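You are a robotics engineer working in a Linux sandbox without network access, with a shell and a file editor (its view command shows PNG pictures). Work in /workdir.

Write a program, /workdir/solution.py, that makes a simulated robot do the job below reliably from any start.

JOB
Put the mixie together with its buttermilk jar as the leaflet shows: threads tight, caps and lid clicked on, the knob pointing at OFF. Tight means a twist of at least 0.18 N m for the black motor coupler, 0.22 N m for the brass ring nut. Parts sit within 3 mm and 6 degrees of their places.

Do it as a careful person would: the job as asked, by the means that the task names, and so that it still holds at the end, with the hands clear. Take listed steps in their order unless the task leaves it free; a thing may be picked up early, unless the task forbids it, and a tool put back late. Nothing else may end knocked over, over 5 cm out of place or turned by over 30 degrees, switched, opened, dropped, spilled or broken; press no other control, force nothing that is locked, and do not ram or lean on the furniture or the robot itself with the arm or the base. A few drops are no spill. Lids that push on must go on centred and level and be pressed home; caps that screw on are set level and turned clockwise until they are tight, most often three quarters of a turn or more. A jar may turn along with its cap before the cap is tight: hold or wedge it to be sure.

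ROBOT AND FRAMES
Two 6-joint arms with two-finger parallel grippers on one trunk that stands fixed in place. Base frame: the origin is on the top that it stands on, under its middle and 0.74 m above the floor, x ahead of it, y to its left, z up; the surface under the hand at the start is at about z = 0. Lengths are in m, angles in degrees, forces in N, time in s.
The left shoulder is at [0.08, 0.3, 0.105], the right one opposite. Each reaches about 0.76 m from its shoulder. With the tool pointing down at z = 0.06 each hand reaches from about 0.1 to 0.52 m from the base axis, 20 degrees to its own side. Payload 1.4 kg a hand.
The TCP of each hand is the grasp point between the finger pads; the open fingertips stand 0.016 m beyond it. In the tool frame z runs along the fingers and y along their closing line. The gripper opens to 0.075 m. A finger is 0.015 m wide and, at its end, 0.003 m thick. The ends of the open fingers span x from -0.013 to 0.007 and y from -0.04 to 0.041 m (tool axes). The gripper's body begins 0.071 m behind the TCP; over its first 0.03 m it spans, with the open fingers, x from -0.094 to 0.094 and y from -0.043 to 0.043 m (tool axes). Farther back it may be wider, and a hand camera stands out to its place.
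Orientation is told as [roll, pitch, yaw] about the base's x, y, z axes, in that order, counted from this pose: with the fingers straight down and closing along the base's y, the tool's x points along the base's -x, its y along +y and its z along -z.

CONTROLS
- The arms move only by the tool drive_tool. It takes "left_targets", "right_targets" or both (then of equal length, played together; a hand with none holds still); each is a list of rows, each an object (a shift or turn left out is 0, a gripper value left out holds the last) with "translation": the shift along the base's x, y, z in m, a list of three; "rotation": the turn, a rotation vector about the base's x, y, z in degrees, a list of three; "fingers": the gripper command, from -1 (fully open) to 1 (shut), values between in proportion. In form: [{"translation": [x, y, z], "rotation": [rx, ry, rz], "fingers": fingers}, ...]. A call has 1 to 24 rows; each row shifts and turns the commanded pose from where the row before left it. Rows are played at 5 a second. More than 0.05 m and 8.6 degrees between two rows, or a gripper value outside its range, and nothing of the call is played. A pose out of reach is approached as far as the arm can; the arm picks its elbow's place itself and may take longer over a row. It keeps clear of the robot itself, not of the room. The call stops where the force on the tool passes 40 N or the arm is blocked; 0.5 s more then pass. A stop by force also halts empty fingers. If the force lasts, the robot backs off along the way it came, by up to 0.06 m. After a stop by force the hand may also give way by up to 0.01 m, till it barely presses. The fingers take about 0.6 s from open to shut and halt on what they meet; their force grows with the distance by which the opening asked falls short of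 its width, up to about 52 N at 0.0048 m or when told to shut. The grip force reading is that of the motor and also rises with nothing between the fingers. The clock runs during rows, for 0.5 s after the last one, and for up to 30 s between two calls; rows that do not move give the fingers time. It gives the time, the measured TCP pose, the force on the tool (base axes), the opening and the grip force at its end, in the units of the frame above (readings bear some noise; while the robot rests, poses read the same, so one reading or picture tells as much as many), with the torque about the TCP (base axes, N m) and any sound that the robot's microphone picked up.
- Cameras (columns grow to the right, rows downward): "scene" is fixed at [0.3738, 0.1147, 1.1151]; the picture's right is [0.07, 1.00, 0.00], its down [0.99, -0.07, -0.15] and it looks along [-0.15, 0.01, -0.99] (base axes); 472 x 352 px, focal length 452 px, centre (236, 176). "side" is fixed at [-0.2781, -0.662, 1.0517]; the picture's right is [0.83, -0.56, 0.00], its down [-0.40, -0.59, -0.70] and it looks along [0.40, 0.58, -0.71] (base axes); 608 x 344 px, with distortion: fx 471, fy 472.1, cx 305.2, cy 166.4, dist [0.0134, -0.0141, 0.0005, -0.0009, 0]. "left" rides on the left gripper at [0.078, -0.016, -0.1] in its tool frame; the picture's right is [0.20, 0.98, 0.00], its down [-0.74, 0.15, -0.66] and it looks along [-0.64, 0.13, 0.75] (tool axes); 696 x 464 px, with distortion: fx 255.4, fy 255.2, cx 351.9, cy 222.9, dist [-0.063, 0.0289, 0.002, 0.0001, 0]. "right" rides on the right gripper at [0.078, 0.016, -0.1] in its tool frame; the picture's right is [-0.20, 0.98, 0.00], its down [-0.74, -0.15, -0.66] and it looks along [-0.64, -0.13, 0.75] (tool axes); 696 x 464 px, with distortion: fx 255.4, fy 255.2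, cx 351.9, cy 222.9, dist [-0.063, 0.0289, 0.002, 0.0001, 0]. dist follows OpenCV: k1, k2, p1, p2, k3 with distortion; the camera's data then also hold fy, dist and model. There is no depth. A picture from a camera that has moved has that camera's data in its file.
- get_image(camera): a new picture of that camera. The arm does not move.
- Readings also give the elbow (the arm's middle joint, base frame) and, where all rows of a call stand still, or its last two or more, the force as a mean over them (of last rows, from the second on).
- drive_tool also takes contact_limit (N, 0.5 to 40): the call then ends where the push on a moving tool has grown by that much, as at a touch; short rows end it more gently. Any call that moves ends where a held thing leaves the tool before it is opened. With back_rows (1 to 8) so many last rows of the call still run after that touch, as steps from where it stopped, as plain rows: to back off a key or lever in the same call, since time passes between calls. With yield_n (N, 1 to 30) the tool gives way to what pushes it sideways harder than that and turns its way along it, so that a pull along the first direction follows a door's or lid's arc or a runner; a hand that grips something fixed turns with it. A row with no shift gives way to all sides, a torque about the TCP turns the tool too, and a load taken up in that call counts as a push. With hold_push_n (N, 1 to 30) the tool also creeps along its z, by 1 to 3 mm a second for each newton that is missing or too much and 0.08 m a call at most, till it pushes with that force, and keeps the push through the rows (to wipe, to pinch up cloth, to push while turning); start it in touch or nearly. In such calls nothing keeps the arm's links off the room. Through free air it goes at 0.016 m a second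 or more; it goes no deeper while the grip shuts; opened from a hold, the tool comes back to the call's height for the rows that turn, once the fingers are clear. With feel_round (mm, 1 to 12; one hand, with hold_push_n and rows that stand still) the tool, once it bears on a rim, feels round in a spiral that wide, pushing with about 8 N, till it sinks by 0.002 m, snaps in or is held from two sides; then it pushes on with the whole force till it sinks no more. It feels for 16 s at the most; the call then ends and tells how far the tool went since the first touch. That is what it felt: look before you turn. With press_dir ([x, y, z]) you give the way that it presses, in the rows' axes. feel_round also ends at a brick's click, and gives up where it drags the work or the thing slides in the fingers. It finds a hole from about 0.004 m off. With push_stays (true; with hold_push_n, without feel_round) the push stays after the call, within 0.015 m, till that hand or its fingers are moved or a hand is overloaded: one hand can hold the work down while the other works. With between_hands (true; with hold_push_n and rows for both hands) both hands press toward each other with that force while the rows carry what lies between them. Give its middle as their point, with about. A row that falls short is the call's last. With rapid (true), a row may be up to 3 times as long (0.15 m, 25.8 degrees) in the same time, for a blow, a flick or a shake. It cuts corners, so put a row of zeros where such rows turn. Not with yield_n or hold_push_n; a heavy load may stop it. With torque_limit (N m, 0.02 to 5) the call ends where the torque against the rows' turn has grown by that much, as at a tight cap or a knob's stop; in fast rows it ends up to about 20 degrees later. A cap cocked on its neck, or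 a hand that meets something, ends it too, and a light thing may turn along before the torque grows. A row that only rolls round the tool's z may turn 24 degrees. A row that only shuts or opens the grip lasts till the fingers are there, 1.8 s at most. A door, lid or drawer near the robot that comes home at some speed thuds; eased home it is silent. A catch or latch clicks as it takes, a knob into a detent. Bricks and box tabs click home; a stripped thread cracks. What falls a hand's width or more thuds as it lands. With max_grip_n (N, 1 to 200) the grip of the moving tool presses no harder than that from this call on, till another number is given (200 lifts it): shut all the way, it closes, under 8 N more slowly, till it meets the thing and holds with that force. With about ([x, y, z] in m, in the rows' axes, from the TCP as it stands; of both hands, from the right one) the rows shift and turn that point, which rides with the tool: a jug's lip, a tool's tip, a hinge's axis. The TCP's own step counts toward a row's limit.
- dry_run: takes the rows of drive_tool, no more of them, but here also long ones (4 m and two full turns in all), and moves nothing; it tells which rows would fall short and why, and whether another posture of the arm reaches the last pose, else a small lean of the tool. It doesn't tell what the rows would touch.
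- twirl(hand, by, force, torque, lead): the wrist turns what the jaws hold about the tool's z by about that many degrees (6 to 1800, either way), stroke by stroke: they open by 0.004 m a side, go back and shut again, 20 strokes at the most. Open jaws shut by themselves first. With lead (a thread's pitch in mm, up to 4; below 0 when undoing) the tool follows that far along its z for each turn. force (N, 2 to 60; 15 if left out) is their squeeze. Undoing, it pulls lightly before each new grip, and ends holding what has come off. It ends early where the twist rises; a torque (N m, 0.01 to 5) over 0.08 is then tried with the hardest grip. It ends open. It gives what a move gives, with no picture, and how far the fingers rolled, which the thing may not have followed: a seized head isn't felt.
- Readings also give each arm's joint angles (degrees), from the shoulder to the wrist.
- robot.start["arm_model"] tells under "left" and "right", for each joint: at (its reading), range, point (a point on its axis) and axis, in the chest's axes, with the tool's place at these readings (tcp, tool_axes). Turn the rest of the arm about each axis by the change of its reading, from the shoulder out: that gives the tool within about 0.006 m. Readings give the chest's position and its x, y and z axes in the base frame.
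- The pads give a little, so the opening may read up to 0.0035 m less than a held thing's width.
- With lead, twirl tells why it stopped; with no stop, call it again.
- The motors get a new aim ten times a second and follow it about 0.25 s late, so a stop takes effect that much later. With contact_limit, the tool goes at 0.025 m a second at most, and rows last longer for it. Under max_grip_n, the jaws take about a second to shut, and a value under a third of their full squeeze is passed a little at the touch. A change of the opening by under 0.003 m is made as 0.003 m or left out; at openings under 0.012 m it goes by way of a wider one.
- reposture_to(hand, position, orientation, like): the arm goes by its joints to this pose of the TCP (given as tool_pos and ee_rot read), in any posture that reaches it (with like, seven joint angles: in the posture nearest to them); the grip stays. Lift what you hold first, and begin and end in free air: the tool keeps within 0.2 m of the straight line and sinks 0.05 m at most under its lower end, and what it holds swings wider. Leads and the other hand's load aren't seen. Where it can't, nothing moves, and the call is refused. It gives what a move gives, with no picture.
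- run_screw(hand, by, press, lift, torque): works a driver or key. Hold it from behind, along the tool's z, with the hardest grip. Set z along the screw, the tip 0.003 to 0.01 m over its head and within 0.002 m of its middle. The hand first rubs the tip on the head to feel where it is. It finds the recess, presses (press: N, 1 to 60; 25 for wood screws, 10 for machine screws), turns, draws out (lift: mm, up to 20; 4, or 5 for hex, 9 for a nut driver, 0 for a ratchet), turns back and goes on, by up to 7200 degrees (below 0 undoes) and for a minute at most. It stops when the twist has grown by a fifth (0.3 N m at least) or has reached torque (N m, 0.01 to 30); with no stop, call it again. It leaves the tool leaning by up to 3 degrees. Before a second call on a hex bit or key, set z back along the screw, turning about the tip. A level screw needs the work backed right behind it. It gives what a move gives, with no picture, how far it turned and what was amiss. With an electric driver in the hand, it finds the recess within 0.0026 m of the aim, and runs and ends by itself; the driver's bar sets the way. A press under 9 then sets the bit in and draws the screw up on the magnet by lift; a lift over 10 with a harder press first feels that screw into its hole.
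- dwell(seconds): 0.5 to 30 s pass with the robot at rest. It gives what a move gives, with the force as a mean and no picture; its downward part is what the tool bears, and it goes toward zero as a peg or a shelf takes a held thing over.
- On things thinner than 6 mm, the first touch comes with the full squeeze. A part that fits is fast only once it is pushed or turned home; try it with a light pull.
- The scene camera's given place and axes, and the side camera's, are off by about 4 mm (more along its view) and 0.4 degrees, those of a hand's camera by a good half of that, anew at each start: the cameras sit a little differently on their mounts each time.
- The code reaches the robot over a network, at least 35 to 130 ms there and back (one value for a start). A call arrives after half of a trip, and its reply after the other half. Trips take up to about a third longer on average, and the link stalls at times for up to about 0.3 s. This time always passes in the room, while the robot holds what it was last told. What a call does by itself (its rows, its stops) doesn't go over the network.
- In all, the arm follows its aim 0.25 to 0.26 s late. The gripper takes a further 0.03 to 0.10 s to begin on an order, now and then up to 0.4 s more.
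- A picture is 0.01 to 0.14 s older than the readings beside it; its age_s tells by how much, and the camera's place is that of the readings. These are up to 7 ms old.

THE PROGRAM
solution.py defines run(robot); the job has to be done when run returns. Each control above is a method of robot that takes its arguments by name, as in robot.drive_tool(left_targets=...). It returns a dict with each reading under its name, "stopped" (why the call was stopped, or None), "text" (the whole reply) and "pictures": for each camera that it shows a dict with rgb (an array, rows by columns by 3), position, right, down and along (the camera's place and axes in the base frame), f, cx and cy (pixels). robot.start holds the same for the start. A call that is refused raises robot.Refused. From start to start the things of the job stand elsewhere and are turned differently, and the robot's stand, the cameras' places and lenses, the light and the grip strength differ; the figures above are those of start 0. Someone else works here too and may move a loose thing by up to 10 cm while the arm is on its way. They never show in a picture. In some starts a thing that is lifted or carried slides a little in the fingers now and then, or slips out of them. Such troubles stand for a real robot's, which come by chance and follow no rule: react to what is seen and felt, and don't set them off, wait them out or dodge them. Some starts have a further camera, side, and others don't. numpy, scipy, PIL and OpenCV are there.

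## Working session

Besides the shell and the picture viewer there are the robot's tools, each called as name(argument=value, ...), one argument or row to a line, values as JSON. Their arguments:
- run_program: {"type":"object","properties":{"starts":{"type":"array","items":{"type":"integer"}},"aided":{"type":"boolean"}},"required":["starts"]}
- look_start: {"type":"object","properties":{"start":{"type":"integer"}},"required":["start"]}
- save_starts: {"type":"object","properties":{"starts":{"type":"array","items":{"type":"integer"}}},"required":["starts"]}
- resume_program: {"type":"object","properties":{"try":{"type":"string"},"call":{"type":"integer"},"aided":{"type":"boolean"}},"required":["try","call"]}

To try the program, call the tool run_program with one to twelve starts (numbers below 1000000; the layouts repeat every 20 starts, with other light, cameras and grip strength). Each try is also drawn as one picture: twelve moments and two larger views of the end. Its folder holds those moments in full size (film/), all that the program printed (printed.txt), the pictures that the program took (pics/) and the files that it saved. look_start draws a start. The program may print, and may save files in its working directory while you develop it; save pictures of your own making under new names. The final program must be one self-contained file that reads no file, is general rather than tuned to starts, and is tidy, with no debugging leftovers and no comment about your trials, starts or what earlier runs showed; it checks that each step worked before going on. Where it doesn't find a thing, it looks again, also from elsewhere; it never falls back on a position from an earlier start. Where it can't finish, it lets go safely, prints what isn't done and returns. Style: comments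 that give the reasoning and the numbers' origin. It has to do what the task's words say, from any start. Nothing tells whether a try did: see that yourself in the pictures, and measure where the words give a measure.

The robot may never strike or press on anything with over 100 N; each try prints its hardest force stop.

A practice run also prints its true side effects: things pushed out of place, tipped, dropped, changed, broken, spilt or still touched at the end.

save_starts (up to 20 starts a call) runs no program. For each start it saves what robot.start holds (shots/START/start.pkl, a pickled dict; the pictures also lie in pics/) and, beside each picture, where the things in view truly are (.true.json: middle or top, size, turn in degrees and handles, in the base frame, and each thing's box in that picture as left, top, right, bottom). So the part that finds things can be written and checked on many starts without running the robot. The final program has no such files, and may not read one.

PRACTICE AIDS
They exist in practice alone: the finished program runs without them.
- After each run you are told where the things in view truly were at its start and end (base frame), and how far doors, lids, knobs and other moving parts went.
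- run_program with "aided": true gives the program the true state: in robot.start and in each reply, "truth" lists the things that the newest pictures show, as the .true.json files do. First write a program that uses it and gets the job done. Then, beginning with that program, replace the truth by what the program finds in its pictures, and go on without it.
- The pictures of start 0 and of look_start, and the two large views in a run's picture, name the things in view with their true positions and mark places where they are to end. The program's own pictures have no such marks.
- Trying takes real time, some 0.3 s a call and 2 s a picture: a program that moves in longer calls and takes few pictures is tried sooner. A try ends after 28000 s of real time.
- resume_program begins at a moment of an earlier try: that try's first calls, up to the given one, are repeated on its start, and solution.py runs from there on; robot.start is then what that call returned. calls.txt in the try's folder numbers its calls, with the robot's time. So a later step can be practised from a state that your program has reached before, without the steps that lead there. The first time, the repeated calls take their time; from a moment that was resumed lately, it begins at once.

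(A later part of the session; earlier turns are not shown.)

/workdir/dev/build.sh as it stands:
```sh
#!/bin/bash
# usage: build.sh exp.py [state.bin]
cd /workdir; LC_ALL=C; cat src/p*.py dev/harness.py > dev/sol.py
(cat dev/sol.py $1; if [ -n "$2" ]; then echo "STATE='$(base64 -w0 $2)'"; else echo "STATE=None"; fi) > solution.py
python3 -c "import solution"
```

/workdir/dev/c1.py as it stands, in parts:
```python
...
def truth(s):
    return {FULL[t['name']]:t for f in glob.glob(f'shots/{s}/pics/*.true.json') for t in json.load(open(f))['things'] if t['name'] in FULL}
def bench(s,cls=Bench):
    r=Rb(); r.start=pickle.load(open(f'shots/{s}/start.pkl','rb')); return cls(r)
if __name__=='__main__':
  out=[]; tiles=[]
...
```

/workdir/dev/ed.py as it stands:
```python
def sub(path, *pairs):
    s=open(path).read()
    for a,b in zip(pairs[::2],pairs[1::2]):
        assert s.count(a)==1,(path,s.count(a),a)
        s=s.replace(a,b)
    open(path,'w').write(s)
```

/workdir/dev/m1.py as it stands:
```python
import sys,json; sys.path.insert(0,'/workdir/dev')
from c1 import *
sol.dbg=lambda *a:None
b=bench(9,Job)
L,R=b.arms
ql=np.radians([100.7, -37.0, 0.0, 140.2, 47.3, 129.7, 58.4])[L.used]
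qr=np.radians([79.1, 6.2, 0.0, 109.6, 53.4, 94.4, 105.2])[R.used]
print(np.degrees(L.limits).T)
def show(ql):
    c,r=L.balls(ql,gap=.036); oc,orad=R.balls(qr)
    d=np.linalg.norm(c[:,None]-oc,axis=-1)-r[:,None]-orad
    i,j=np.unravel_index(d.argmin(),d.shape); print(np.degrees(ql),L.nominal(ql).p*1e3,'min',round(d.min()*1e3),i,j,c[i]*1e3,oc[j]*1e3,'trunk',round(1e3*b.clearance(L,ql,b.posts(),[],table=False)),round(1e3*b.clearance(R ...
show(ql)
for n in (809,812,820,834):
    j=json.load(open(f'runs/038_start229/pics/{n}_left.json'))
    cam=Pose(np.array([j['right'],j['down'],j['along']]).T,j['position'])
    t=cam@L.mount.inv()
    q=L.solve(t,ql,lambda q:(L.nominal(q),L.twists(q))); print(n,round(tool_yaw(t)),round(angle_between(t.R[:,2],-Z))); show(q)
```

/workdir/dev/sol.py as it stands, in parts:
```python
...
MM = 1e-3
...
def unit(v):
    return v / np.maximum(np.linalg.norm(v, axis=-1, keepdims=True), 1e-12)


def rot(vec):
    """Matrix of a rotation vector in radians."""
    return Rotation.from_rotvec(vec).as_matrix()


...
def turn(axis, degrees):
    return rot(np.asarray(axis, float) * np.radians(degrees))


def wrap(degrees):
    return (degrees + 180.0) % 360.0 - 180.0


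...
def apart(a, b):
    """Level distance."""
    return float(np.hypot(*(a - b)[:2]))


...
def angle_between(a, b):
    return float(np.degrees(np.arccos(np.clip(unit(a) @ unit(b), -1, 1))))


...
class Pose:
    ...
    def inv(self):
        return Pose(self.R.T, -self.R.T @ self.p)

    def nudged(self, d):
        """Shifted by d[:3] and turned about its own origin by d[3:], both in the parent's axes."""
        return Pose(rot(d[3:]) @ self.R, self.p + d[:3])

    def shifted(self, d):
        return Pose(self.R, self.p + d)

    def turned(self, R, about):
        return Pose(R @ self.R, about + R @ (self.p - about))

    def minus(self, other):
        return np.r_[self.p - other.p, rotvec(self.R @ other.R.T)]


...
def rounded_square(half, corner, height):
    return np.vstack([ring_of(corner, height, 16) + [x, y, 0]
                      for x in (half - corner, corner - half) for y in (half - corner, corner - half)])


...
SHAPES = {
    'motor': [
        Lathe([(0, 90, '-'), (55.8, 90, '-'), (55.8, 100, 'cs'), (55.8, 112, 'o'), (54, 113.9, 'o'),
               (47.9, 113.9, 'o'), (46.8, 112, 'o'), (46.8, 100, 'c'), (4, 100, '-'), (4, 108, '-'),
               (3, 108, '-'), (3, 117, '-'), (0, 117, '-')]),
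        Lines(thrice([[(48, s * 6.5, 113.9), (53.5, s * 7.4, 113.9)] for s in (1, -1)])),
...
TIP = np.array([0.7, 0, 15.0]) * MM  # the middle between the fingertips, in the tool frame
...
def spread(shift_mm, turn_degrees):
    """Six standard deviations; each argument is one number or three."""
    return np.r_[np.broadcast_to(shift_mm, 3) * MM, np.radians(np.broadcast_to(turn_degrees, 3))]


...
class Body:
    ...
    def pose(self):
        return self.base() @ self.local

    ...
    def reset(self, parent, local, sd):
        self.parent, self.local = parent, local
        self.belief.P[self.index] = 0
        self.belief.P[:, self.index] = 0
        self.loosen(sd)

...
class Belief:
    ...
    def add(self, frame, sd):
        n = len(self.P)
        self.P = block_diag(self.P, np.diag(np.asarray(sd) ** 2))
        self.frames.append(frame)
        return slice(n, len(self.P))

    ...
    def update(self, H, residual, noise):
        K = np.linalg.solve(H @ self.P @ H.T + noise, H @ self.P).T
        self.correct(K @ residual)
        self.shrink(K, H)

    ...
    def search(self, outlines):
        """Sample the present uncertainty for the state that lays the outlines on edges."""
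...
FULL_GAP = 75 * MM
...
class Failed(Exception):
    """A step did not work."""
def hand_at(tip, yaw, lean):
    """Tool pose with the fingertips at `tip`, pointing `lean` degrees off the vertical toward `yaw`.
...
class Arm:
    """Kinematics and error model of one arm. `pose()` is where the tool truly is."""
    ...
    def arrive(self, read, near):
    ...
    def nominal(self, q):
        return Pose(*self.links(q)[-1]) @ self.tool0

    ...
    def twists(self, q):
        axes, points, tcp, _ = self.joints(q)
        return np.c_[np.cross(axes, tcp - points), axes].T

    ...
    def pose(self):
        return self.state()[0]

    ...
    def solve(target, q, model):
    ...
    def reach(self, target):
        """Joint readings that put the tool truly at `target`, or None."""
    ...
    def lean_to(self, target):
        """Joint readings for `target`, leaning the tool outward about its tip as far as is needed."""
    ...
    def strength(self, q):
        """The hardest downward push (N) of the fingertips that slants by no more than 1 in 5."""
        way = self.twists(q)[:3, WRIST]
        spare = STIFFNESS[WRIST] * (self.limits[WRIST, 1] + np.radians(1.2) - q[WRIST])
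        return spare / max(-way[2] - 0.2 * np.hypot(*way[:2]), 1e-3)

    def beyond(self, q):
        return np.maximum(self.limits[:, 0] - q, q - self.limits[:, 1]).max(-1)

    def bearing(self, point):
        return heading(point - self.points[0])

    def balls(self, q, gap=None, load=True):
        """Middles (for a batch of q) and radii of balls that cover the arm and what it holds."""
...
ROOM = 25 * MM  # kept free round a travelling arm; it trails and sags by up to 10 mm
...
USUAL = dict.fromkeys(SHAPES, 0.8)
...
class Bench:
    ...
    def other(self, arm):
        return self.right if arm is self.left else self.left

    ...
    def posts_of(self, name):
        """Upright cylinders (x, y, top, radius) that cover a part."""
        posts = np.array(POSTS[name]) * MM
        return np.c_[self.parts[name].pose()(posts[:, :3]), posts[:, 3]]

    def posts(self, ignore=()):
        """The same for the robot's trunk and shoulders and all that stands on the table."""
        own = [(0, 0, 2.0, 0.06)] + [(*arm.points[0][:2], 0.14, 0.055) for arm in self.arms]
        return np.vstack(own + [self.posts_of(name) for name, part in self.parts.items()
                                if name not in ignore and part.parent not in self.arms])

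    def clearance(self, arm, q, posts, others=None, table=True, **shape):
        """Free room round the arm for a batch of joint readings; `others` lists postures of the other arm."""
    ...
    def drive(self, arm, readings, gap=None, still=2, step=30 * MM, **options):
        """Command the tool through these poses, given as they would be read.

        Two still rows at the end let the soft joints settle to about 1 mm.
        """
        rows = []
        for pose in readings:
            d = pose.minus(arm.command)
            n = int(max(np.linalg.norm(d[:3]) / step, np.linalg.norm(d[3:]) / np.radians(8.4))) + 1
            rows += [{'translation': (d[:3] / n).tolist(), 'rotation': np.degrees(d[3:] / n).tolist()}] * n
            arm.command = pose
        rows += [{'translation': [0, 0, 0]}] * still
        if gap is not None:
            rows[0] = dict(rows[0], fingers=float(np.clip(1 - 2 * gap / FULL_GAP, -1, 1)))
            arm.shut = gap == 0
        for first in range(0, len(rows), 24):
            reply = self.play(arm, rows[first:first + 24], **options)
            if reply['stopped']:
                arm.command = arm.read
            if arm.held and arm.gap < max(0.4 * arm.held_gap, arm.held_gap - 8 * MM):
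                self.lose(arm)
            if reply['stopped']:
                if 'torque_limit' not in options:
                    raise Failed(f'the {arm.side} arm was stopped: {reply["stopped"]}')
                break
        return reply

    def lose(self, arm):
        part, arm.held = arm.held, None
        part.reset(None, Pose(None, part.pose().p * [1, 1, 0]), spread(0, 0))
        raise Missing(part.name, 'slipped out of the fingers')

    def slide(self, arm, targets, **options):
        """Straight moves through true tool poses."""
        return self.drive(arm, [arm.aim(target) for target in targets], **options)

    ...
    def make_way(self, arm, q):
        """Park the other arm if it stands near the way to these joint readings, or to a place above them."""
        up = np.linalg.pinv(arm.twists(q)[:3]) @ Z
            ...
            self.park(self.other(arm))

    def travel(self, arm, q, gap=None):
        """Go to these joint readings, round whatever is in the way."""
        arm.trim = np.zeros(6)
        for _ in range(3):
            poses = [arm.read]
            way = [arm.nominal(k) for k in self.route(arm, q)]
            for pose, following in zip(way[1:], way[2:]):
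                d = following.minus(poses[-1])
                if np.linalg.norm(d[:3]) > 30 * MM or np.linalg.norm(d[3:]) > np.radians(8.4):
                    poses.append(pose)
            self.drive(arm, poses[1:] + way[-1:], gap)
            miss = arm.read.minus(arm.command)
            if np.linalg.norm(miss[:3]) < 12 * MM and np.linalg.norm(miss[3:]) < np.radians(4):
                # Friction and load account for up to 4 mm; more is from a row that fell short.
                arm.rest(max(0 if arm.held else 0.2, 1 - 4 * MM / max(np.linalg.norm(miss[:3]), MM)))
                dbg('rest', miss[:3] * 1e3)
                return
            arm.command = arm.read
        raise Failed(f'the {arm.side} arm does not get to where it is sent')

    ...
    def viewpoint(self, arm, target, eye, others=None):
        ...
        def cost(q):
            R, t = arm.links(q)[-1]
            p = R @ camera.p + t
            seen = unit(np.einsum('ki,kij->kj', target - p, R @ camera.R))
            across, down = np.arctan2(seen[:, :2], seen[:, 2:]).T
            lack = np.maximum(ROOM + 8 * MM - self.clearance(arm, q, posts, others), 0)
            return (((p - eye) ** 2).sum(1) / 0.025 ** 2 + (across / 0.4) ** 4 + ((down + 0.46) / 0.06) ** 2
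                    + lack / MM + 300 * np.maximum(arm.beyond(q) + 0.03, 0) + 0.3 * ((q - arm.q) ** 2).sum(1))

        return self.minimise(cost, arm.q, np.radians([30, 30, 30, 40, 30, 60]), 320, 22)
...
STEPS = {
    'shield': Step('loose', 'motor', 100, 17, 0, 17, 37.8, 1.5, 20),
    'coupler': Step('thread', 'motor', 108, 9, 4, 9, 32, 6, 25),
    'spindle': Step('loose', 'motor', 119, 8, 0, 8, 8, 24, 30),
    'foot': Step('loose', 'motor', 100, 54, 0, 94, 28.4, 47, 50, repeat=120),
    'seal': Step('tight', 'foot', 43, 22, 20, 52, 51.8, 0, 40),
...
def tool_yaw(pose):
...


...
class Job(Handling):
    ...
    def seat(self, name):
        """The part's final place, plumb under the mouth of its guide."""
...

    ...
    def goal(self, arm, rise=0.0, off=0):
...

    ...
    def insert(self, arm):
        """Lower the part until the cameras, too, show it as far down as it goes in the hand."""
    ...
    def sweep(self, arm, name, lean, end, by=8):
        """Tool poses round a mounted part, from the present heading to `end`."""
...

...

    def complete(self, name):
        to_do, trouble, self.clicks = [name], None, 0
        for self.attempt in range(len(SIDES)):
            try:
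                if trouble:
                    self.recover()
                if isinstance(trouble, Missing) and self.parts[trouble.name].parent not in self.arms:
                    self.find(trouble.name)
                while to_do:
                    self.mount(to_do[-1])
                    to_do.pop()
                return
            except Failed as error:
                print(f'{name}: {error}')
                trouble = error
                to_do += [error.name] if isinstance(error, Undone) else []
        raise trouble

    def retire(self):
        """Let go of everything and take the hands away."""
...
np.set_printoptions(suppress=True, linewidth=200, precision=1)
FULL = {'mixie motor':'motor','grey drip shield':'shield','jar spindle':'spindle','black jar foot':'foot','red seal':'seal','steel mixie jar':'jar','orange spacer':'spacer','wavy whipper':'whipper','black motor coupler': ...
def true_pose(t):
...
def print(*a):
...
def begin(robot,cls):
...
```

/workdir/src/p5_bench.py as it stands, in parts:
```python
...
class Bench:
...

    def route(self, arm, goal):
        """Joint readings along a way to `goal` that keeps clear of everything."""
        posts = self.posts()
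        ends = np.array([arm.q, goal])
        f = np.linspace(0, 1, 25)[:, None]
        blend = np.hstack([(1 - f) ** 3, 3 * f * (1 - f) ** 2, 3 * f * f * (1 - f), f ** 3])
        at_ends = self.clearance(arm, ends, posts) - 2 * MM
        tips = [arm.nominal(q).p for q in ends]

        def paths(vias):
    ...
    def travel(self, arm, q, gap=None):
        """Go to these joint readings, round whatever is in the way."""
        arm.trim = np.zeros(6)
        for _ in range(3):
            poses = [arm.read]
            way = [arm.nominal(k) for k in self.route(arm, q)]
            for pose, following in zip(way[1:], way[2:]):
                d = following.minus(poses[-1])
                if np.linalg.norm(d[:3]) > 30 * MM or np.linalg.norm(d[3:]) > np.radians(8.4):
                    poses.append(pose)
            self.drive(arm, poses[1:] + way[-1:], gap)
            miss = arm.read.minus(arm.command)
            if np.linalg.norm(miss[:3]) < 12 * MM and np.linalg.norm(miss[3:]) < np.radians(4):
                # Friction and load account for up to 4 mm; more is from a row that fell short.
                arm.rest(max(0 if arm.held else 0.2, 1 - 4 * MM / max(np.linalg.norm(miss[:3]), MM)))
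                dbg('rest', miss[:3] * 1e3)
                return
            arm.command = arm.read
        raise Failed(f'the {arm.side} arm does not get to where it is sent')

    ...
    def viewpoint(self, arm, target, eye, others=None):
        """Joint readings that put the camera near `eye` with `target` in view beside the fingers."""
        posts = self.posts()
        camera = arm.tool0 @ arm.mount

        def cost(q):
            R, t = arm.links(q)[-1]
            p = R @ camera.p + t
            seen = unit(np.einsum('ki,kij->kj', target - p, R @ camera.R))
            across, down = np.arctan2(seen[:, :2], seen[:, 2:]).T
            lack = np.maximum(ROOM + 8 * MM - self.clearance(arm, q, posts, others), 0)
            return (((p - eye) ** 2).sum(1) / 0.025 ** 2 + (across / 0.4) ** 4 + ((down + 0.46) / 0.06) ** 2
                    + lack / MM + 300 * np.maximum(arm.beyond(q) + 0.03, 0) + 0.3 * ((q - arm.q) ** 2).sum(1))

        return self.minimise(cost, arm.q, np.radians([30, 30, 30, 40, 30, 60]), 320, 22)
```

```bash
cd /workdir && cat > dev/mock.py <<'E'
"""mock.py start dx dy [dyaw] [first step] : ideal-robot rehearsal with the motor displaced (mm)."""
import sys,json,os; sys.path.insert(0,'/workdir/dev')
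os.environ['OMP_NUM_THREADS']='1'; os.environ['OPENBLAS_NUM_THREADS']='1'
from c1 import *
import inspect
V=os.environ.get('V')
sol.dbg=(lambda *a:None) if not V else sol.dbg
sol.checkpoint=lambda *a:None
class Mock(Job):
    def setup(s): s.cmd={a:a.read for a in s.arms}; s.worst={}; s.now='survey'; s.notes=[]
    def note(s,kind,v):
        fr=[f.f_code.co_name for f in iter_frames()]
        ctx='<'.join([n for n in fr if n not in('note','play','drive','slide','mount','complete','go','<module>','rehearse')][:2])
        k=(s.now,kind)
        if v<s.worst.get(k,(9,))[0]: s.worst[k]=(v,ctx)
    def play(s,arm,rows,**o):
        qs=[]
        for r in rows:
            d=np.r_[r['translation'],np.radians(r.get('rotation',[0,0,0]))]
            if 'fingers' in r: arm.gap=FULL_GAP*(1-r['fingers'])/2
            if not d.any(): continue
            s.cmd[arm]=s.cmd[arm].nudged(d); arm.arrive(s.cmd[arm],arm.q); qs.append(arm.q)
        if qs:
            qs=np.array(qs); far=np.array([[9,9,0,0.]]); other=s.other(arm)
            c,r=arm.balls(qs); oc,orad=other.balls(other.q)
            s.note('arms',(np.linalg.norm(c[:,:,None]-oc,axis=-1)-r[:,None]-orad).min()-.012)
            s.note('own'+arm.side[0],s.clearance(arm,qs,s.posts(s.parts),[],table=False).min()-.005)
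            s.note('limit'+arm.side[0],(np.radians(1.3)-arm.beyond(qs).max())*180/np.pi*1e-3)
            if s.now=='knob' and not arm.held:
                s.note('mixie'+arm.side[0],s.clearance(arm,qs,np.vstack([s.posts_of(n) for n in('motor','jar','lid')]),[],table=False).min()+.002)
        return dict(stopped=None)
    def look(s,arms,name,doubt=None): s.pictures=[]; s.agreement=dict(USUAL)
    def look_from(s,arm,q,names):
        s.make_way(arm,q); s.travel(arm,q); s.trust.update(dict.fromkeys(names,1.))
    def seek_turn(s,n): pass
    def clamp(s,arm,name): arm.gap=STEPS[name].width; arm.shut=True
    def stand_by(s,arm):
        super().stand_by(arm); o=s.other(arm); n=arm.held.name; st=STEPS[n]
        t=o.camera.pose().inv()(s.seat(n)+max(st.entry,st.depth)*Z); e=o.camera.pose().p-s.seat(n)
        a=np.degrees(np.arctan2(t[:2],t[2])); g=s.goal(arm)
        s.notes.append(f'{n[:4]}:{arm.side[0]}{angle_between(g.R[:,2],-Z):.0f}F{min(arm.strength(arm.lean_to(g)),99):.0f}(d{np.linalg.norm(t)*1e3:.0f} e{np.degrees(np.arcsin(unit(e)[2])):.0f}'+(f' VIEW{a.round()}' if abs(a[0])>40 or not -38<a[1]<-12 else '')+')')
    def lower(s,arm,push):
        s.slide(arm,[s.goal(arm,0,wrap(tool_yaw(arm.pose())-arm.bearing(s.seat(arm.held.name))))]); return 0
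    def press(s,name):
        aim=Arm.aim; Arm.aim=lambda a,t,force=0,point=0: aim(a,t)
        try: super().press(name)
        except Failed as e: s.notes.append(f'[PRESS {e}]')
        finally: Arm.aim=aim
        s.clicks=1
    def stroke(s,arm,name,lean,end,drag,torque):
        s.k=getattr(s,'k',0)+1
        if s.k%4 in(1,2): s.slide(arm,s.sweep(arm,name,lean,end)); return False
        if s.k%4==3: s.notes.append(f'sw{tool_yaw(arm.pose())-end:.0f}')
        return True
def iter_frames():
    f=sys._getframe(1)
    while f: yield f; f=f.f_back
def rehearse(s,dx,dy,dyaw=0,first='shield'):
    b=bench(s,Mock); b.setup(); t0=time.time()
    for n,t in truth(s).items():
        p=true_pose(t)
        if n=='motor': p=p.shifted(np.array([dx,dy,0])*MM); p=p.turned(turn(Z,dyaw),p.p)
        b.add(n,p,spread(1,1))
    b.homes={n:b.parts[n].pose().p for n in STEPS}; b.trust=dict.fromkeys(SHAPES,1.)
    sol.print=lambda *a:b.notes.append('['+' '.join(map(str,a))+']')
    ok='ok'
    try:
        for n,st in STEPS.items():
            b.now=n
            if list(STEPS).index(n)>=list(STEPS).index(first): b.complete(n)
            b.parts[n].reset(b.parts[st.base],Pose(None,st.seat),spread(1,1))
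    except Failed as e: ok='FAIL'
    b.now='end'; b.retire()
    m=b.parts['motor'].pose()
    notes=[k+(f'x{c}' if c>1 else '') for k,c in ((k,len(list(g))) for k,g in itertools.groupby(b.notes)) if os.environ.get('A') or k[0]=='[' or 'VIEW' in k or k[:4]=='knob']
    sys.stdout.write(f"{ok} {s} {dx} {dy} {dyaw} hub{(m.p[:2]*1e3).round().astype(int)} {time.time()-t0:.0f}s "+' '.join(notes)+' || '+' '.join(f'{n}/{k}{v*1e3:.0f}@{c}' for (n,k),(v,c) in b.worst.items() if v<0)+'\n'); sys.stdout.flush()
    return b
def free(s,dx,dy):
    things={t['name']:t for f in glob.glob(f'shots/{s}/pics/*.true.json') for t in json.load(open(f))['things']}
    m=true_pose(things['mixie motor']).shifted(np.array([dx,dy,0])*MM)
    pts=m(np.vstack([rounded_square(82,50,0),[(-142,40,0),(-142,0,0),(-142,-40,0)]])*MM)
    for n,t in things.items():
        if 'tray' in n:
            l=Pose(turn(Z,t['yaw']),t['centre']).inv()(pts)
            if ((abs(l[:,0])<t['size'][0]/2-.005)&(abs(l[:,1])<t['size'][1]/2-.005)).any(): return False
    return np.hypot(*pts[:,:2].T).min()>.055 and pts[:,0].max()<.55
def cases(seed,count):
    rng=np.random.default_rng(seed)
    while count:
        s=int(rng.choice([*range(20),5,5,8,8])); a=rng.uniform(0,2*np.pi); r=rng.uniform(40,100)
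        dx,dy=round(r*np.cos(a)),round(r*np.sin(a))
        if free(s,dx,dy): count-=1; yield s,dx,dy,int(rng.integers(-8,9))
if __name__=='__main__':
    a=sys.argv[1:]
    if a[0]=='r':
        for c in cases(int(a[1]),int(a[2])): rehearse(*c,*a[3:])
    else: rehearse(*map(int,a[:4]),*a[4:])
E
(A=1 python3 dev/mock.py 9 0 0 0 &  A=1 python3 dev/mock.py 9 -96 22 2; wait)
```

```text
ok 9 -96 22 2 hub[211 131] 73s shie:l8F99(d207 e36) coup:l10F99(d208 e34) sw112 spin:l28F99(d177 e39) foot:l16F99(d202 e42) seal:l8F99(d235 e32) jar:l20F99(d249 e38) nut:l16F99(d238 e55) sw112 spac:l18F99(d222 e54) whip:l28F99(d210 e56) cap:r26F83(d197 e59) lid:l36F47(d204 e39) stop:r36F43(d175 e38) [knob: no clear way for the right arm] knob:l36F99(d260 e23) || stopper/arms-1@let_go<release
ok 9 0 0 0 hub[307 109] 83s shie:l8F99(d213 e33) coup:l10F99(d203 e31) sw112 spin:l28F99(d197 e35) foot:l16F99(d202 e41) seal:l8F99(d211 e34) jar:l19F99(d245 e35) nut:l16F99(d239 e55) sw112 spac:l18F99(d213 e57) whip:l22F99(d210 e58) cap:l38F83(d203 e58) lid:l30F72(d219 e33) stop:l26F64(d196 e32) knob:l36F99(d185 e46) || 
```

```bash
cd /workdir && python3 - <<'E'
import sys; sys.path.insert(0,'dev')
from ed import sub
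sub('src/p5_bench.py', """            lack = np.maximum(ROOM + 8 * MM - self.clearance(arm, q, posts, others), 0)
            return (((p - eye) ** 2).sum(1) / 0.025 ** 2 + (across / 0.4) ** 4 + ((down + 0.46) / 0.06) ** 2
                    + lack / MM + 300 * np.maximum(arm.beyond(q) + 0.03, 0) + 0.3 * ((q - arm.q) ** 2).sum(1))
""", """            view = ((p - eye) ** 2).sum(1) / 0.025 ** 2 + (across / 0.4) ** 4 + ((down + 0.46) / 0.06) ** 2
            # A good view is worth a few millimetres of room, but no more.
            lack = np.maximum(ROOM + 8 * MM - self.clearance(arm, q, posts, others), 0) / MM
            return (view + lack + 5 * np.maximum(lack - 8, 0) + 300 * np.maximum(arm.beyond(q) + 0.03, 0)
                    + 0.3 * ((q - arm.q) ** 2).sum(1))
""")
E
cat src/p*.py dev/harness.py > dev/sol.py
(python3 dev/mock.py r 1 6 > /tmp/m1.txt 2>&1 &  python3 dev/mock.py r 2 6 > /tmp/m2.txt 2>&1; wait); cat /tmp/m1.txt /tmp/m2.txt
```

```text
ok 11 46 -15 0 hub[360  92] 86s knob:l36F99(d202 e32) || 
ok 15 84 15 1 hub[410 139] 84s knob:l36F99(d203 e32) || 
ok 8 -43 30 -6 hub[274  31] 67s knob:l36F99(d238 e31) || foot/arms-10@hoist<present seal/arms-0@let_go<insert nut/arms-11@settle<regrip lid/arms-6@travel<stand_by stopper/arms-6@let_go<release
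ok 6 -98 9 4 hub[254 122] 67s knob:l36F99(d235 e27) || stopper/arms-3@let_go<release knob/ownr-0@press<press knob/mixier-1@travel<press end/ownr-1@rise<recover
ok 6 -47 -5 -1 hub[305 108] 60s knob:l36F99(d205 e44) || stopper/arms-5@let_go<release
ok 18 70 18 7 hub[391 111] 81s knob:l34F99(d206 e31) || 
ok 19 16 40 4 hub[379 153] 87s knob:l36F99(d213 e33) || 
ok 16 -69 36 3 hub[274 143] 81s knob:l36F99(d216 e30) || 
ok 11 41 32 -1 hub[355 139] 85s knob:l34F99(d221 e33) || 
ok 14 -59 39 2 hub[287 141] 77s knob:l36F99(d226 e28) || 
ok 1 -82 1 6 hub[249 124] 59s knob:l34F99(d240 e26) || stopper/arms-0@let_go<release
ok 15 -52 -8 -3 hub[274 116] 63s knob:l36F99(d225 e29) || stopper/arms-5@let_go<release
```

```bash
cd /workdir && cat > dev/m2.py <<'E'
from mock import *
vp=Mock.viewpoint
def viewpoint(s,arm,target,eye,others=None):
    q=vp(s,arm,target,eye,others)
    sys.stdout.write(f'{s.now} VP {arm.side} clear {1e3*s.clearance(arm,q,s.posts(),others):.0f} posts {1e3*s.clearance(arm,q,s.posts(),[]):.0f} {np.degrees(q)} others {[np.degrees(o) for o in others or []]}\n'); return q
Mock.viewpoint=viewpoint
nt=Mock.note
def note(s,k,v):
    if k=='arms' and v<0.004: sys.stdout.write(f'   {s.now} {v*1e3+12:.0f} {[f.f_code.co_name for f in iter_frames()][3:7]} {[np.degrees(a.q) for a in s.arms]} {[round(a.gap*1e3) for a in s.arms]}\n')
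    nt(s,k,v)
Mock.note=note
a=sys.argv[1:]; rehearse(*map(int,a[:4]),*a[4:])
E
cd dev && cd .. && PYTHONPATH=dev python3 dev/m2.py 8 -43 30 -6 | tr -s ' ' | cut -c1-250
```

```text
Traceback (most recent call last):
  File "/workdir/dev/m2.py", line 1, in <module>
    from mock import *
  File "/workdir/dev/mock.py", line 4, in <module>
    from c1 import *
  File "/workdir/dev/c1.py", line 2, in <module>
    import sol; from sol import *
    ^^^^^^^^^^
  File "/workdir/dev/sol.py", line 5, in <module>
    import cv2
ModuleNotFoundError: No module named 'cv2'
```

```bash
cd /workdir && python3 dev/m2.py 8 -43 30 -6 | tr -s ' ' | sed 's/array//g' | cut -c1-250
```

```text
shield VP left clear 33 posts 33 [ 11.7 -31. 140. 48.5 55.3 58. ] others [([57.2, 29.3, 66.9, 74.7, 90. , -0. ]), ([57.2, 29.6, 55.5, 83.8, 90. , -0. ])]
coupler VP left clear 33 posts 33 [ 8.3 -31.2 144. 42.7 48.7 58.5] others [([57.2, 29.9, 63.3, 77.8, 90. , -0. ]), ([57.2, 30.2, 53.6, 85.1, 90. , -0. ]), ([54.7, 28.8, 64.8, 80.6, 96.5, 53.5]), ([ 59.4, 28.8, 64.8, 80.6, 83.5, -53.5])]
spindle VP left clear 33 posts 33 [ 14.9 -31.1 136.8 45.2 56.7 61.7] others [([57.2, 26.5, 61.4, 78.9, 90. , -0. ]), ([57.2, 24.9, 55. , 82.9, 90. , -0. ])]
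foot VP left clear 33 posts 33 [ 29. -26.6 142.9 63.9 60.2 86.6] others []
foot VP right clear 33 posts 38 [ 38.1 -26.3 123.5 37.9 78.3 59.9] others [([52. , 8.1, 85.5, 67.6, 93.2, 10.1]), ([52.1, 9.6, 55.3, 86.4, 93.4, 10.1])]
 foot 7 ['travel', 'stand_by', 'stand_by', 'present'] [([52.1, 8.6, 57.9, 84.7, 93.4, 10.1]), ([ 38.1, -26.3, 123.5, 37.9, 78.3, 59.9])] [28, 75]
 foot 2 ['slide', 'hoist', 'present', 'mount'] [([52. , 12.7, 65.4, 83.3, 93.3, 10.1]), ([ 38.1, -26.3, 123.5, 37.9, 78.3, 59.9])] [28, 75]
 foot 10 ['slide', 'settle', 'present', 'mount'] [([52. , 12.1, 66.9, 82.2, 93.2, 10.1]), ([ 38.1, -26.3, 123.5, 37.9, 78.3, 59.9])] [28, 75]
 foot 7 ['slide', 'lower', 'insert', 'mount'] [([52. , 8.1, 85.5, 67.6, 93.2, 10.1]), ([ 38.1, -26.3, 123.5, 37.9, 78.3, 59.9])] [28, 75]
 foot 4 ['slide', 'let_go', 'release', 'mount'] [([52. , 8.1, 85.5, 67.6, 93.2, 10.1]), ([ 38.1, -26.3, 123.5, 37.9, 78.3, 59.9])] [38, 75]
 foot 7 ['slide', 'rise', 'release', 'mount'] [([52. , 13.4, 62.8, 85.1, 93.2, 10.1]), ([ 38.1, -26.3, 123.5, 37.9, 78.3, 59.9])] [38, 75]
seal VP left clear 33 posts 33 [ 17.1 -31.1 126.7 54.9 62.6 58.1] others [([57.2, 24.1, 65.2, 75.6, 90. , -0. ]), ([57.2, 23.2, 47.6, 86.2, 90. , -0. ])]
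 seal 15 ['slide', 'lower', 'insert', 'mount'] [([ 17.1, -31.1, 126.7, 54.9, 62.6, 58.1]), ([57.2, 24. , 65.2, 75.6, 90. , -0. ])] [75, 52]
 seal 12 ['slide', 'let_go', 'insert', 'mount'] [([ 17.1, -31.1, 126.7, 54.9, 62.6, 58.1]), ([57.2, 24. , 65.2, 75.6, 90. , -0. ])] [75, 62]
 seal 12 ['slide', 'settle', 'grasp', 'insert'] [([ 17.1, -31.1, 126.7, 54.9, 62.6, 58.1]), ([57.2, 24.1, 64.9, 75.8, 90. , -0. ])] [75, 62]
 seal 16 ['slide', 'lower', 'insert', 'mount'] [([ 17.1, -31.1, 126.7, 54.9, 62.6, 58.1]), ([57.2, 24.1, 65. , 75.8, 90. , -0. ])] [75, 52]
 seal 12 ['slide', 'let_go', 'release', 'mount'] [([ 17.1, -31.1, 126.7, 54.9, 62.6, 58.1]), ([57.2, 24.1, 65. , 75.8, 90. , -0. ])] [75, 62]
 seal 14 ['slide', 'rise', 'release', 'mount'] [([ 17.1, -31.1, 126.7, 54.9, 62.6, 58.1]), ([57.2, 26.1, 51.4, 85.4, 90. , -0. ])] [75, 62]
jar VP left clear 33 posts 33 [ 30.3 -25.3 144.1 62. 60.1 88.5] others []
jar VP left clear 33 posts 33 [-41.3 -15.7 129.6 54.2 65.5 91.8] others []
jar VP right clear 33 posts 35 [ 46.4 -29.3 107.3 57.7 90.3 59. ] others [([38.7, 3. , 80.3, 77.4, 87.6, 24. ]), ([38. , 1. , 65.7, 84. , 86.5, 23.8])]
nut VP left clear 33 posts 33 [ 22.7 -20.9 106.1 79.5 68.1 79.4] others [([57.2, 22.6, 64.5, 75.9, 90. , -0. ]), ([57.2, 18.9, 48.6, 83.4, 90. , -0. ]), ([ 58.1, 26.1, 58.9, 85.1, 103.4, 55.8]), ([ 56.1, 26.1, 58.9, 85.1, 76.6, -55.8])]
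 nut 8 ['slide', 'hoist', 'present', 'mount'] [([ 22.7, -20.9, 106.1, 79.5, 68.1, 79.4]), ([57.2, 24.6, 56.6, 81.8, 90. , -0. ])] [75, 44]
 nut 8 ['slide', 'settle', 'present', 'mount'] [([ 22.7, -20.9, 106.1, 79.5, 68.1, 79.4]), ([57.2, 24. , 58.2, 80.6, 90. , -0. ])] [75, 44]
 nut 6 ['slide', 'lower', 'insert', 'mount'] [([ 22.7, -20.9, 106.1, 79.5, 68.1, 79.4]), ([57.2, 22.5, 64.5, 75.9, 90. , -0. ])] [75, 44]
 nut 12 ['slide', 'stroke', 'screw', 'mount'] [([ 22.7, -20.9, 106.1, 79.5, 68.1, 79.4]), ([ 58. , 25.2, 60.2, 82.7, 102. , 47.6])] [75, 44]
 nut 16 ['slide', 'regrip', 'screw', 'mount'] [([ 22.7, -20.9, 106.1, 79.5, 68.1, 79.4]), ([ 58. , 25.2, 60.2, 82.7, 102. , 47.6])] [75, 49]
 nut 1 ['slide', 'settle', 'regrip', 'screw'] [([ 22.7, -20.9, 106.1, 79.5, 68.1, 79.4]), ([ 56.2, 25.2, 60.3, 82.7, 78. , -47.6])] [75, 49]
 nut 1 ['slide', 'stroke', 'screw', 'mount'] [([ 22.7, -20.9, 106.1, 79.5, 68.1, 79.4]), ([ 58. , 25.2, 60.2, 82.7, 102. , 47.6])] [75, 44]
 nut 16 ['slide', 'regrip', 'screw', 'mount'] [([ 22.7, -20.9, 106.1, 79.5, 68.1, 79.4]), ([ 58. , 25.2, 60.2, 82.8, 102. , 47.6])] [75, 49]
 nut 1 ['slide', 'settle', 'regrip', 'screw'] [([ 22.7, -20.9, 106.1, 79.5, 68.1, 79.4]), ([ 56.2, 25.2, 60.3, 82.7, 78. , -47.6])] [75, 49]
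spacer VP right clear 33 posts 35 [ 37.2 -24.6 110.2 66.4 65.8 112.9] others [([51.7, 8.9, 80. , 72.1, 90. , -0. ]), ([51.7, 10.7, 58.7, 85.5, 90. , -0. ])]
whipper VP left clear 33 posts 33 [ 23.5 -28.1 108.8 74.7 66.1 94.9] others [([57.2, 19.5, 63.9, 75.4, 90. , -0. ]), ([57.2, 19.3, 47.5, 84.1, 90. , -0. ])]
 whipper 14 ['slide', 'lower', 'insert', 'mount'] [([ 23.5, -28.1, 108.8, 74.7, 66.1, 94.9]), ([57.2, 19.5, 63.9, 75.4, 90. , -0. ])] [75, 18]
 whipper 14 ['slide', 'let_go', 'release', 'mount'] [([ 23.5, -28.1, 108.8, 74.7, 66.1, 94.9]), ([57.2, 19.5, 63.9, 75.4, 90. , -0. ])] [75, 28]
cap VP left clear 33 posts 33 [ 17.4 -31.1 113.7 74.2 58.2 94.9] others [([57.2, 20.5, 60.1, 78.3, 90. , -0. ]), ([57.2, 18.8, 48.7, 83.3, 90. , -0. ])]
lid VP left clear 33 posts 33 [ 24.9 -30.9 106.5 66.8 74.1 58.3] others [([57.2, 17.8, 55.5, 79.6, 90. , -0. ]), ([57.2, 18.8, 45.7, 84.3, 90. , -0. ])]
 lid 6 ['travel', 'stand_by', 'stand_by', 'present'] [([ 24.9, -30.9, 106.5, 66.8, 74.1, 58.3]), ([57.2, 17.6, 48.8, 82.4, 90. , -0. ])] [75, 36]
 lid 8 ['slide', 'hoist', 'present', 'mount'] [([ 24.9, -30.9, 106.5, 66.8, 74.1, 58.3]), ([57.2, 20.4, 48. , 84.5, 90. , -0. ])] [75, 36]
 lid 13 ['slide', 'settle', 'present', 'mount'] [([ 24.9, -30.9, 106.5, 66.8, 74.1, 58.3]), ([57.2, 19.5, 50.4, 83. , 90. , -0. ])] [75, 36]
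stopper VP left clear 33 posts 37 [ 29.8 -27.2 100. 62.6 77.7 50.1] others [([57.2, 16.9, 54.1, 79.8, 90. , -0. ]), ([57.2, 19. , 42.2, 85.7, 90. , -0. ])]
 stopper 15 ['slide', 'hoist', 'present', 'mount'] [([ 29.8, -27.2, 100. , 62.6, 77.7, 50.1]), ([57.2, 20.3, 44.9, 85.7, 90. , -0. ])] [75, 32]
 stopper 14 ['slide', 'settle', 'present', 'mount'] [([ 29.8, -27.2, 100. , 62.6, 77.7, 50.1]), ([57.2, 19.3, 47.5, 84.1, 90. , -0. ])] [75, 32]
 stopper 9 ['slide', 'lower', 'insert', 'mount'] [([ 29.8, -27.2, 100. , 62.6, 77.7, 50.1]), ([57.2, 16.9, 54.1, 79.8, 90. , -0. ])] [75, 32]
 stopper 6 ['slide', 'let_go', 'release', 'mount'] [([ 29.8, -27.2, 100. , 62.6, 77.7, 50.1]), ([57.2, 16.9, 54.1, 79.8, 90. , -0. ])] [75, 42]
 stopper 9 ['slide', 'rise', 'release', 'mount'] [([ 29.8, -27.2, 100. , 62.6, 77.7, 50.1]), ([57.2, 17.3, 46.6, 83. , 90. , -0. ])] [75, 42]
knob VP left clear 34 posts 34 [ 31. -19.1 137.6 57.6 65.1 77.5] others []
knob VP left clear 35 posts 35 [-11. -0.4 128.6 38.2 66.7 83.6] others []
knob VP right clear 33 posts 33 [ 80.1 -31.1 130.7 50.9 113.9 59.2] others [([ 79.9, -14.6, 134. , 34.6, 116.7, 43.5]), ([ 79.9, -16.6, 125.9, 44.4, 116.7, 43.5])]
ok 8 -43 30 -6 hub[274 31] 61s knob:l36F99(d238 e31) || foot/arms-10@hoist<present seal/arms-0@let_go<insert nut/arms-11@settle<regrip lid/arms-6@travel<stand_by stopper/arms-6@let_go<release
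```

```bash
cd /workdir && cat >> dev/m1.py <<'E'
print('right arm, clearance by gap')
for g in (5,24.5,42,75):
    L.gap=.033
    print(g, round(1e3*b.clearance(R,qr,b.posts(),[q],gap=g*MM)), round(1e3*b.clearance(R,qr,b.posts(),[],gap=g*MM)))
E
python3 dev/m1.py | tail -5; grep -n 'clearance(' src/*.py | cut -c1-190
```

```text
right arm, clearance by gap
5 3 3
24.5 3 3
42 3 3
75 -1 -1
src/p5_bench.py:175:    def clearance(self, arm, q, posts, others=None, table=True, **shape):
src/p5_bench.py:211:        at_ends = self.clearance(arm, ends, posts) - 2 * MM
src/p5_bench.py:222:            return np.maximum(np.minimum(wanted, ROOM) - self.clearance(arm, q, posts), 0)
src/p5_bench.py:289:                free[k] = self.clearance(arm, arm.lean_to(pose.shifted(rise * Z)), self.posts(), [], **shape)
src/p5_bench.py:311:        if self.clearance(arm, np.vstack(ways), self.posts()[:1], table=False).min() < 1.4 * ROOM:
src/p5_bench.py:364:            lack = np.maximum(ROOM + 8 * MM - self.clearance(arm, q, posts, others), 0) / MM
src/p6_handling.py:105:            if self.trust[name] < SURE + 0.03 * self.attempt and self.clearance(arm, q, self.posts(), []) > ROOM / 2:
src/p6_handling.py:154:                        free = self.clearance(arm, np.array(qs[-2:] + qs[:cramped]), posts, [], table=False, gap=gap)
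src/p6_handling.py:239:            if q is not None and self.clearance(arm, q, self.posts(), [], table=False, gap=arm.gap + 0.012) > 0:
src/p7_job.py:391:            if self.clearance(arm, arm.q, self.posts(), []) < ROOM / 2:
```

```bash
cd /workdir && python3 - <<'E'
import sys; sys.path.insert(0,'dev')
from ed import sub
sub('src/p5_bench.py', """self.clearance(arm, q, posts, others), 0) / MM""", """self.clearance(arm, q, posts, others, gap=FULL_GAP), 0) / MM""")
sub('src/p5_bench.py', """put the camera near `eye` with `target` in view beside the fingers.""", """put the camera near `eye` with `target` in view beside the open fingers.""")
sub('src/p5_bench.py', """    def route(self, arm, goal):
        \"\"\"Joint readings along a way to `goal` that keeps clear of everything.\"\"\"""", """    def route(self, arm, goal, gap):
        \"\"\"Joint readings along a way to `goal` that keeps clear of everything with the fingers `gap` apart.\"\"\"""")
sub('src/p5_bench.py', """self.clearance(arm, ends, posts) - 2 * MM""", """self.clearance(arm, ends, posts, gap=gap) - 2 * MM""")
sub('src/p5_bench.py', """np.minimum(wanted, ROOM) - self.clearance(arm, q, posts), 0)""", """np.minimum(wanted, ROOM) - self.clearance(arm, q, posts, gap=gap), 0)""")
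sub('src/p5_bench.py', """self.route(arm, q)]""", """self.route(arm, q, gap)]""")
E
sed -n 380,402p src/p7_job.py
```

```text
    # ---- the whole job

    def recover(self):
        """Get the hands free after a try that went wrong; a part whose grip won't do is set down."""
        for arm in self.arms:
            arm.trim = np.zeros(6)
            # What is on its guide stays there: pulling at it might lift or drag the whole mixie.
            if arm.held and (self.clicked or self.engaged(arm.held.name)):
                self.release(arm, arm.held.name, self.parts[STEPS[arm.held.name].base])
            self.slide(arm, [arm.pose()], gap=arm.gap + 7 * MM if arm.shut and not arm.held else None, still=4)
            if self.clearance(arm, arm.q, self.posts(), []) < ROOM / 2:
                self.rise(arm, 0.02)
        for arm in self.arms:
            if arm.held and (self.attempt % 3 == 2 or not self.holds_well(arm)):
                self.put_back(arm)
            if not arm.held and self.attempt % 3 == 2:  # a fresh start from elsewhere
                self.park(arm)

    def put_back(self, arm):
        home = self.homes[arm.held.name]
        self.set_down(arm, sorted(self.free_spots(arm.held.name), key=lambda spot: apart(spot, home)))
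```

```bash
cd /workdir && grep -ho 'row [0-9]*: [a-z][^;)]*' runs/0[23]*/calls.log | sed -E 's/row [0-9]+: //; s/[0-9.]+/N/g' | sort | uniq -c | sort -rn | head; grep -c 'would meet' runs/0[23]*/calls.log | grep -v ':0'; grep -c 'out of reach, appr' runs/03*/calls.log | grep -v ':0' | tr '\n' ' '
```

```text
(no output)
```

```bash
cd /workdir && grep -c 'out of reach' runs/*/calls.log | grep -v ':0' | tr '\n' ' '; echo; cat runs/0[23]*/calls.log | grep -v '^#' | sed -nE 's/.* g[0-9.]+\/[-0-9.]+ (.+)/\1/p' | sed -E 's/-?[0-9.]+/N/g' | cut -c1-150 | sort | uniq -c | sort -rn | head -20
```

```text
    463 stops so far: N the hardest at N N
    244 stopped in row N (left hand): the torque grew by the amount asked; the commanded pose is now the measured one
    220 heard: snap
     40 stopped in row N (right hand): the torque grew by the amount asked; the commanded pose is now the measured one
     19 stops so far: N
      5 heard: snap | stops so far: N the hardest at N N
      4 stopped in row N (left hand): the held thing left the tool; the commanded pose is now the measured one
      3 stops so far: N the hardest at N N | stopped in row N (left hand): the force on the tool passed its limit at N N (the readings are from after the stop
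      2 stops so far: N the hardest at N N | stopped in row N (right hand): the torque grew by the amount asked; the commanded pose is now the measured one
      2 stopped in row N (right hand): the held thing left the tool; the commanded pose is now the measured one
      1 the left upper arm leant on something up to N N
      1 stops so far: N | stopped in row N (right hand): the arm was blocked (hand on something outside); the commanded pose is now the measured one
      1 stops so far: N the hardest at N N | stopped in row N (right hand): the force on the tool passed its limit at N N (the readings are from after the sto
      1 heard: pop
```

```bash
cd /workdir && python3 - <<'E'
import sys; sys.path.insert(0,'dev')
from ed import sub
sub('src/p5_bench.py', """            if reply['stopped']:
                arm.command = arm.read
            if arm.held and arm.gap < max(0.4 * arm.held_gap, arm.held_gap - 8 * MM):
                self.lose(arm)
            if reply['stopped']:
""", """            fell_short = 'out of reach' in reply['text']  # also said where the arm would meet the robot itself
            if reply['stopped'] or fell_short:
                arm.command = arm.read
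            if arm.held and arm.gap < max(0.4 * arm.held_gap, arm.held_gap - 8 * MM):
                self.lose(arm)
            if fell_short:
                raise Failed(f'the {arm.side} arm fell short of a pose')
            if reply['stopped']:
""")
sub('src/p5_bench.py', """# Friction and load account for up to 4 mm; more is from a row that fell short.""", """# Friction and load account for up to 4 mm; more means that the command is not where it was reckoned.""")
sub('src/p7_job.py', """a part whose grip won't do is set down.\"\"\"
        for arm in self.arms:
""", """a part whose grip won't do is set down.\"\"\"
        cramped = min(self.arms, key=lambda arm: self.clearance(arm, arm.q, self.posts(), []))
        with suppress(Failed):
            self.make_way(cramped, cramped.q)
        for arm in self.arms:
""")
sub('dev/mock.py',"return dict(stopped=None)","return dict(stopped=None,text='')")
E
cat src/p*.py dev/harness.py > dev/sol.py; awk 'length>120' src/*.py
cat > /tmp/c1.sh <<'E'
for c in "$@"; do python3 dev/mock.py $c; done
E
(bash /tmp/c1.sh "9 -96 22 2" "8 -43 30 -6" "8 -85 0 0" "5 -80 10 0" "8 -70 -25 5" "13 100 0 0" > /tmp/m1.txt 2>&1 &  bash /tmp/c1.sh "9 -95 -30 0" "4 -100 0 0" "7 -95 20 -5" "8 100 0 0" "5 -95 10 0" "6 95 30 0" > /tmp/m2.txt 2>&1; wait); cat /tmp/m1.txt /tmp/m2.txt
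```

```text
Still running in the background as job /tmp/bash_jobs.1000/b5322545068b (pid 13819).
```

```bash
cd /workdir; cat /tmp/m1.txt /tmp/m2.txt; ps aux | grep mock.py | head -5
```

```text
ok 9 -96 22 2 hub[211 131] 68s knob:l36F99(d262 e23) || 
ok 8 -43 30 -6 hub[274  31] 69s knob:l36F99(d239 e40) || 
FAIL 8 -85 0 0 hub[232   1] 617s [knob: the knob is out of both hands' reach]x8 || 
FAIL 9 -95 -30 0 hub[212  79] 723s [knob: the knob is out of both hands' reach] [knob: no hand can bring the knob to its place] [knob: the knob is out of both hands' reach] [knob: no hand can bring the knob to its place] [knob: the knob is out of both hands' reach] [knob: no hand can bring the knob to its place] [knob: the knob is out of both hands' reach] [knob: no hand can bring the knob to its place] || 
ok 4 -100 0 0 hub[212  94] 67s knob:l36F99(d268 e38) || knob/ownl-5@press<press end/ownl-5@recover<retire
ok 7 -95 20 -5 hub[235 126] 69s knob:l36F99(d277 e28) || 
FAIL 8 100 0 0 hub[417   1] 89s [nut: the nut is out of both hands' reach]x8 || 
agent    14092  0.0  0.0   4320  2684 ?        S    09:36   0:00 grep mock.py
```

```bash
cd /workdir && kill -- -$(cat /tmp/bash_jobs.1000/b5322545068b/pid); cat > dev/e12.py <<'E'
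def main(robot):
    import re
    b=begin(robot,Job); a=b.left
    for z,yaw,lean in itertools.product((.03,.06,.12),(-90,-60,-30,0),(10,36)):
        p1=hand_at(np.array([.25,.03,z]),yaw,lean); p2=hand_at(np.array([.03,.03,z]),yaw,lean)
        p0=hand_at(np.array([.3,.2,.13]),yaw/2,lean)
        rows=[]; last=a.read
        for p in (p0,p1,p2):
            d=p.minus(last); last=p; rows.append(dict(translation=d[:3].tolist(),rotation=np.degrees(d[3:]).tolist()))
        t=robot.dry_run(left_targets=rows)['text']
        m=re.search(r'row 3: ([^;]*); short by ([\d.]+)',t)
        if not m: print(z,yaw,lean,t[:150]); continue
        p=p2.shifted(np.array([float(m[2]),0,0])); q=a.solve(p,a.reach(p1),lambda q:(a.nominal(q),a.twists(q)))
        c,r=a.balls(q); d=np.hypot(*c[:,:2].T)-r; i=d.argmin()
        print(z,yaw,lean,m[1],'tip x',round(p(TIP)[0]*1e3),'radius',round(d[i]*1e3),'ball',i,'z',round(c[i,2]*1e3))
E
dev/build.sh dev/e12.py; python3 - <<'E'
from PIL import Image
a=Image.open('/workdir/start0/pics/000_side.png'); b=Image.open('/workdir/runs/038_start229/film/11_1448s.png'); print(a.size,b.size)
o=Image.new('RGB',(1216,688+b.size[1])); o.paste(a.resize((1216,688),Image.LANCZOS),(0,0)); o.paste(b,(0,688)); o.save('/workdir/pics/o.png')
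E
```

```text
(608, 344) (640, 400)
```

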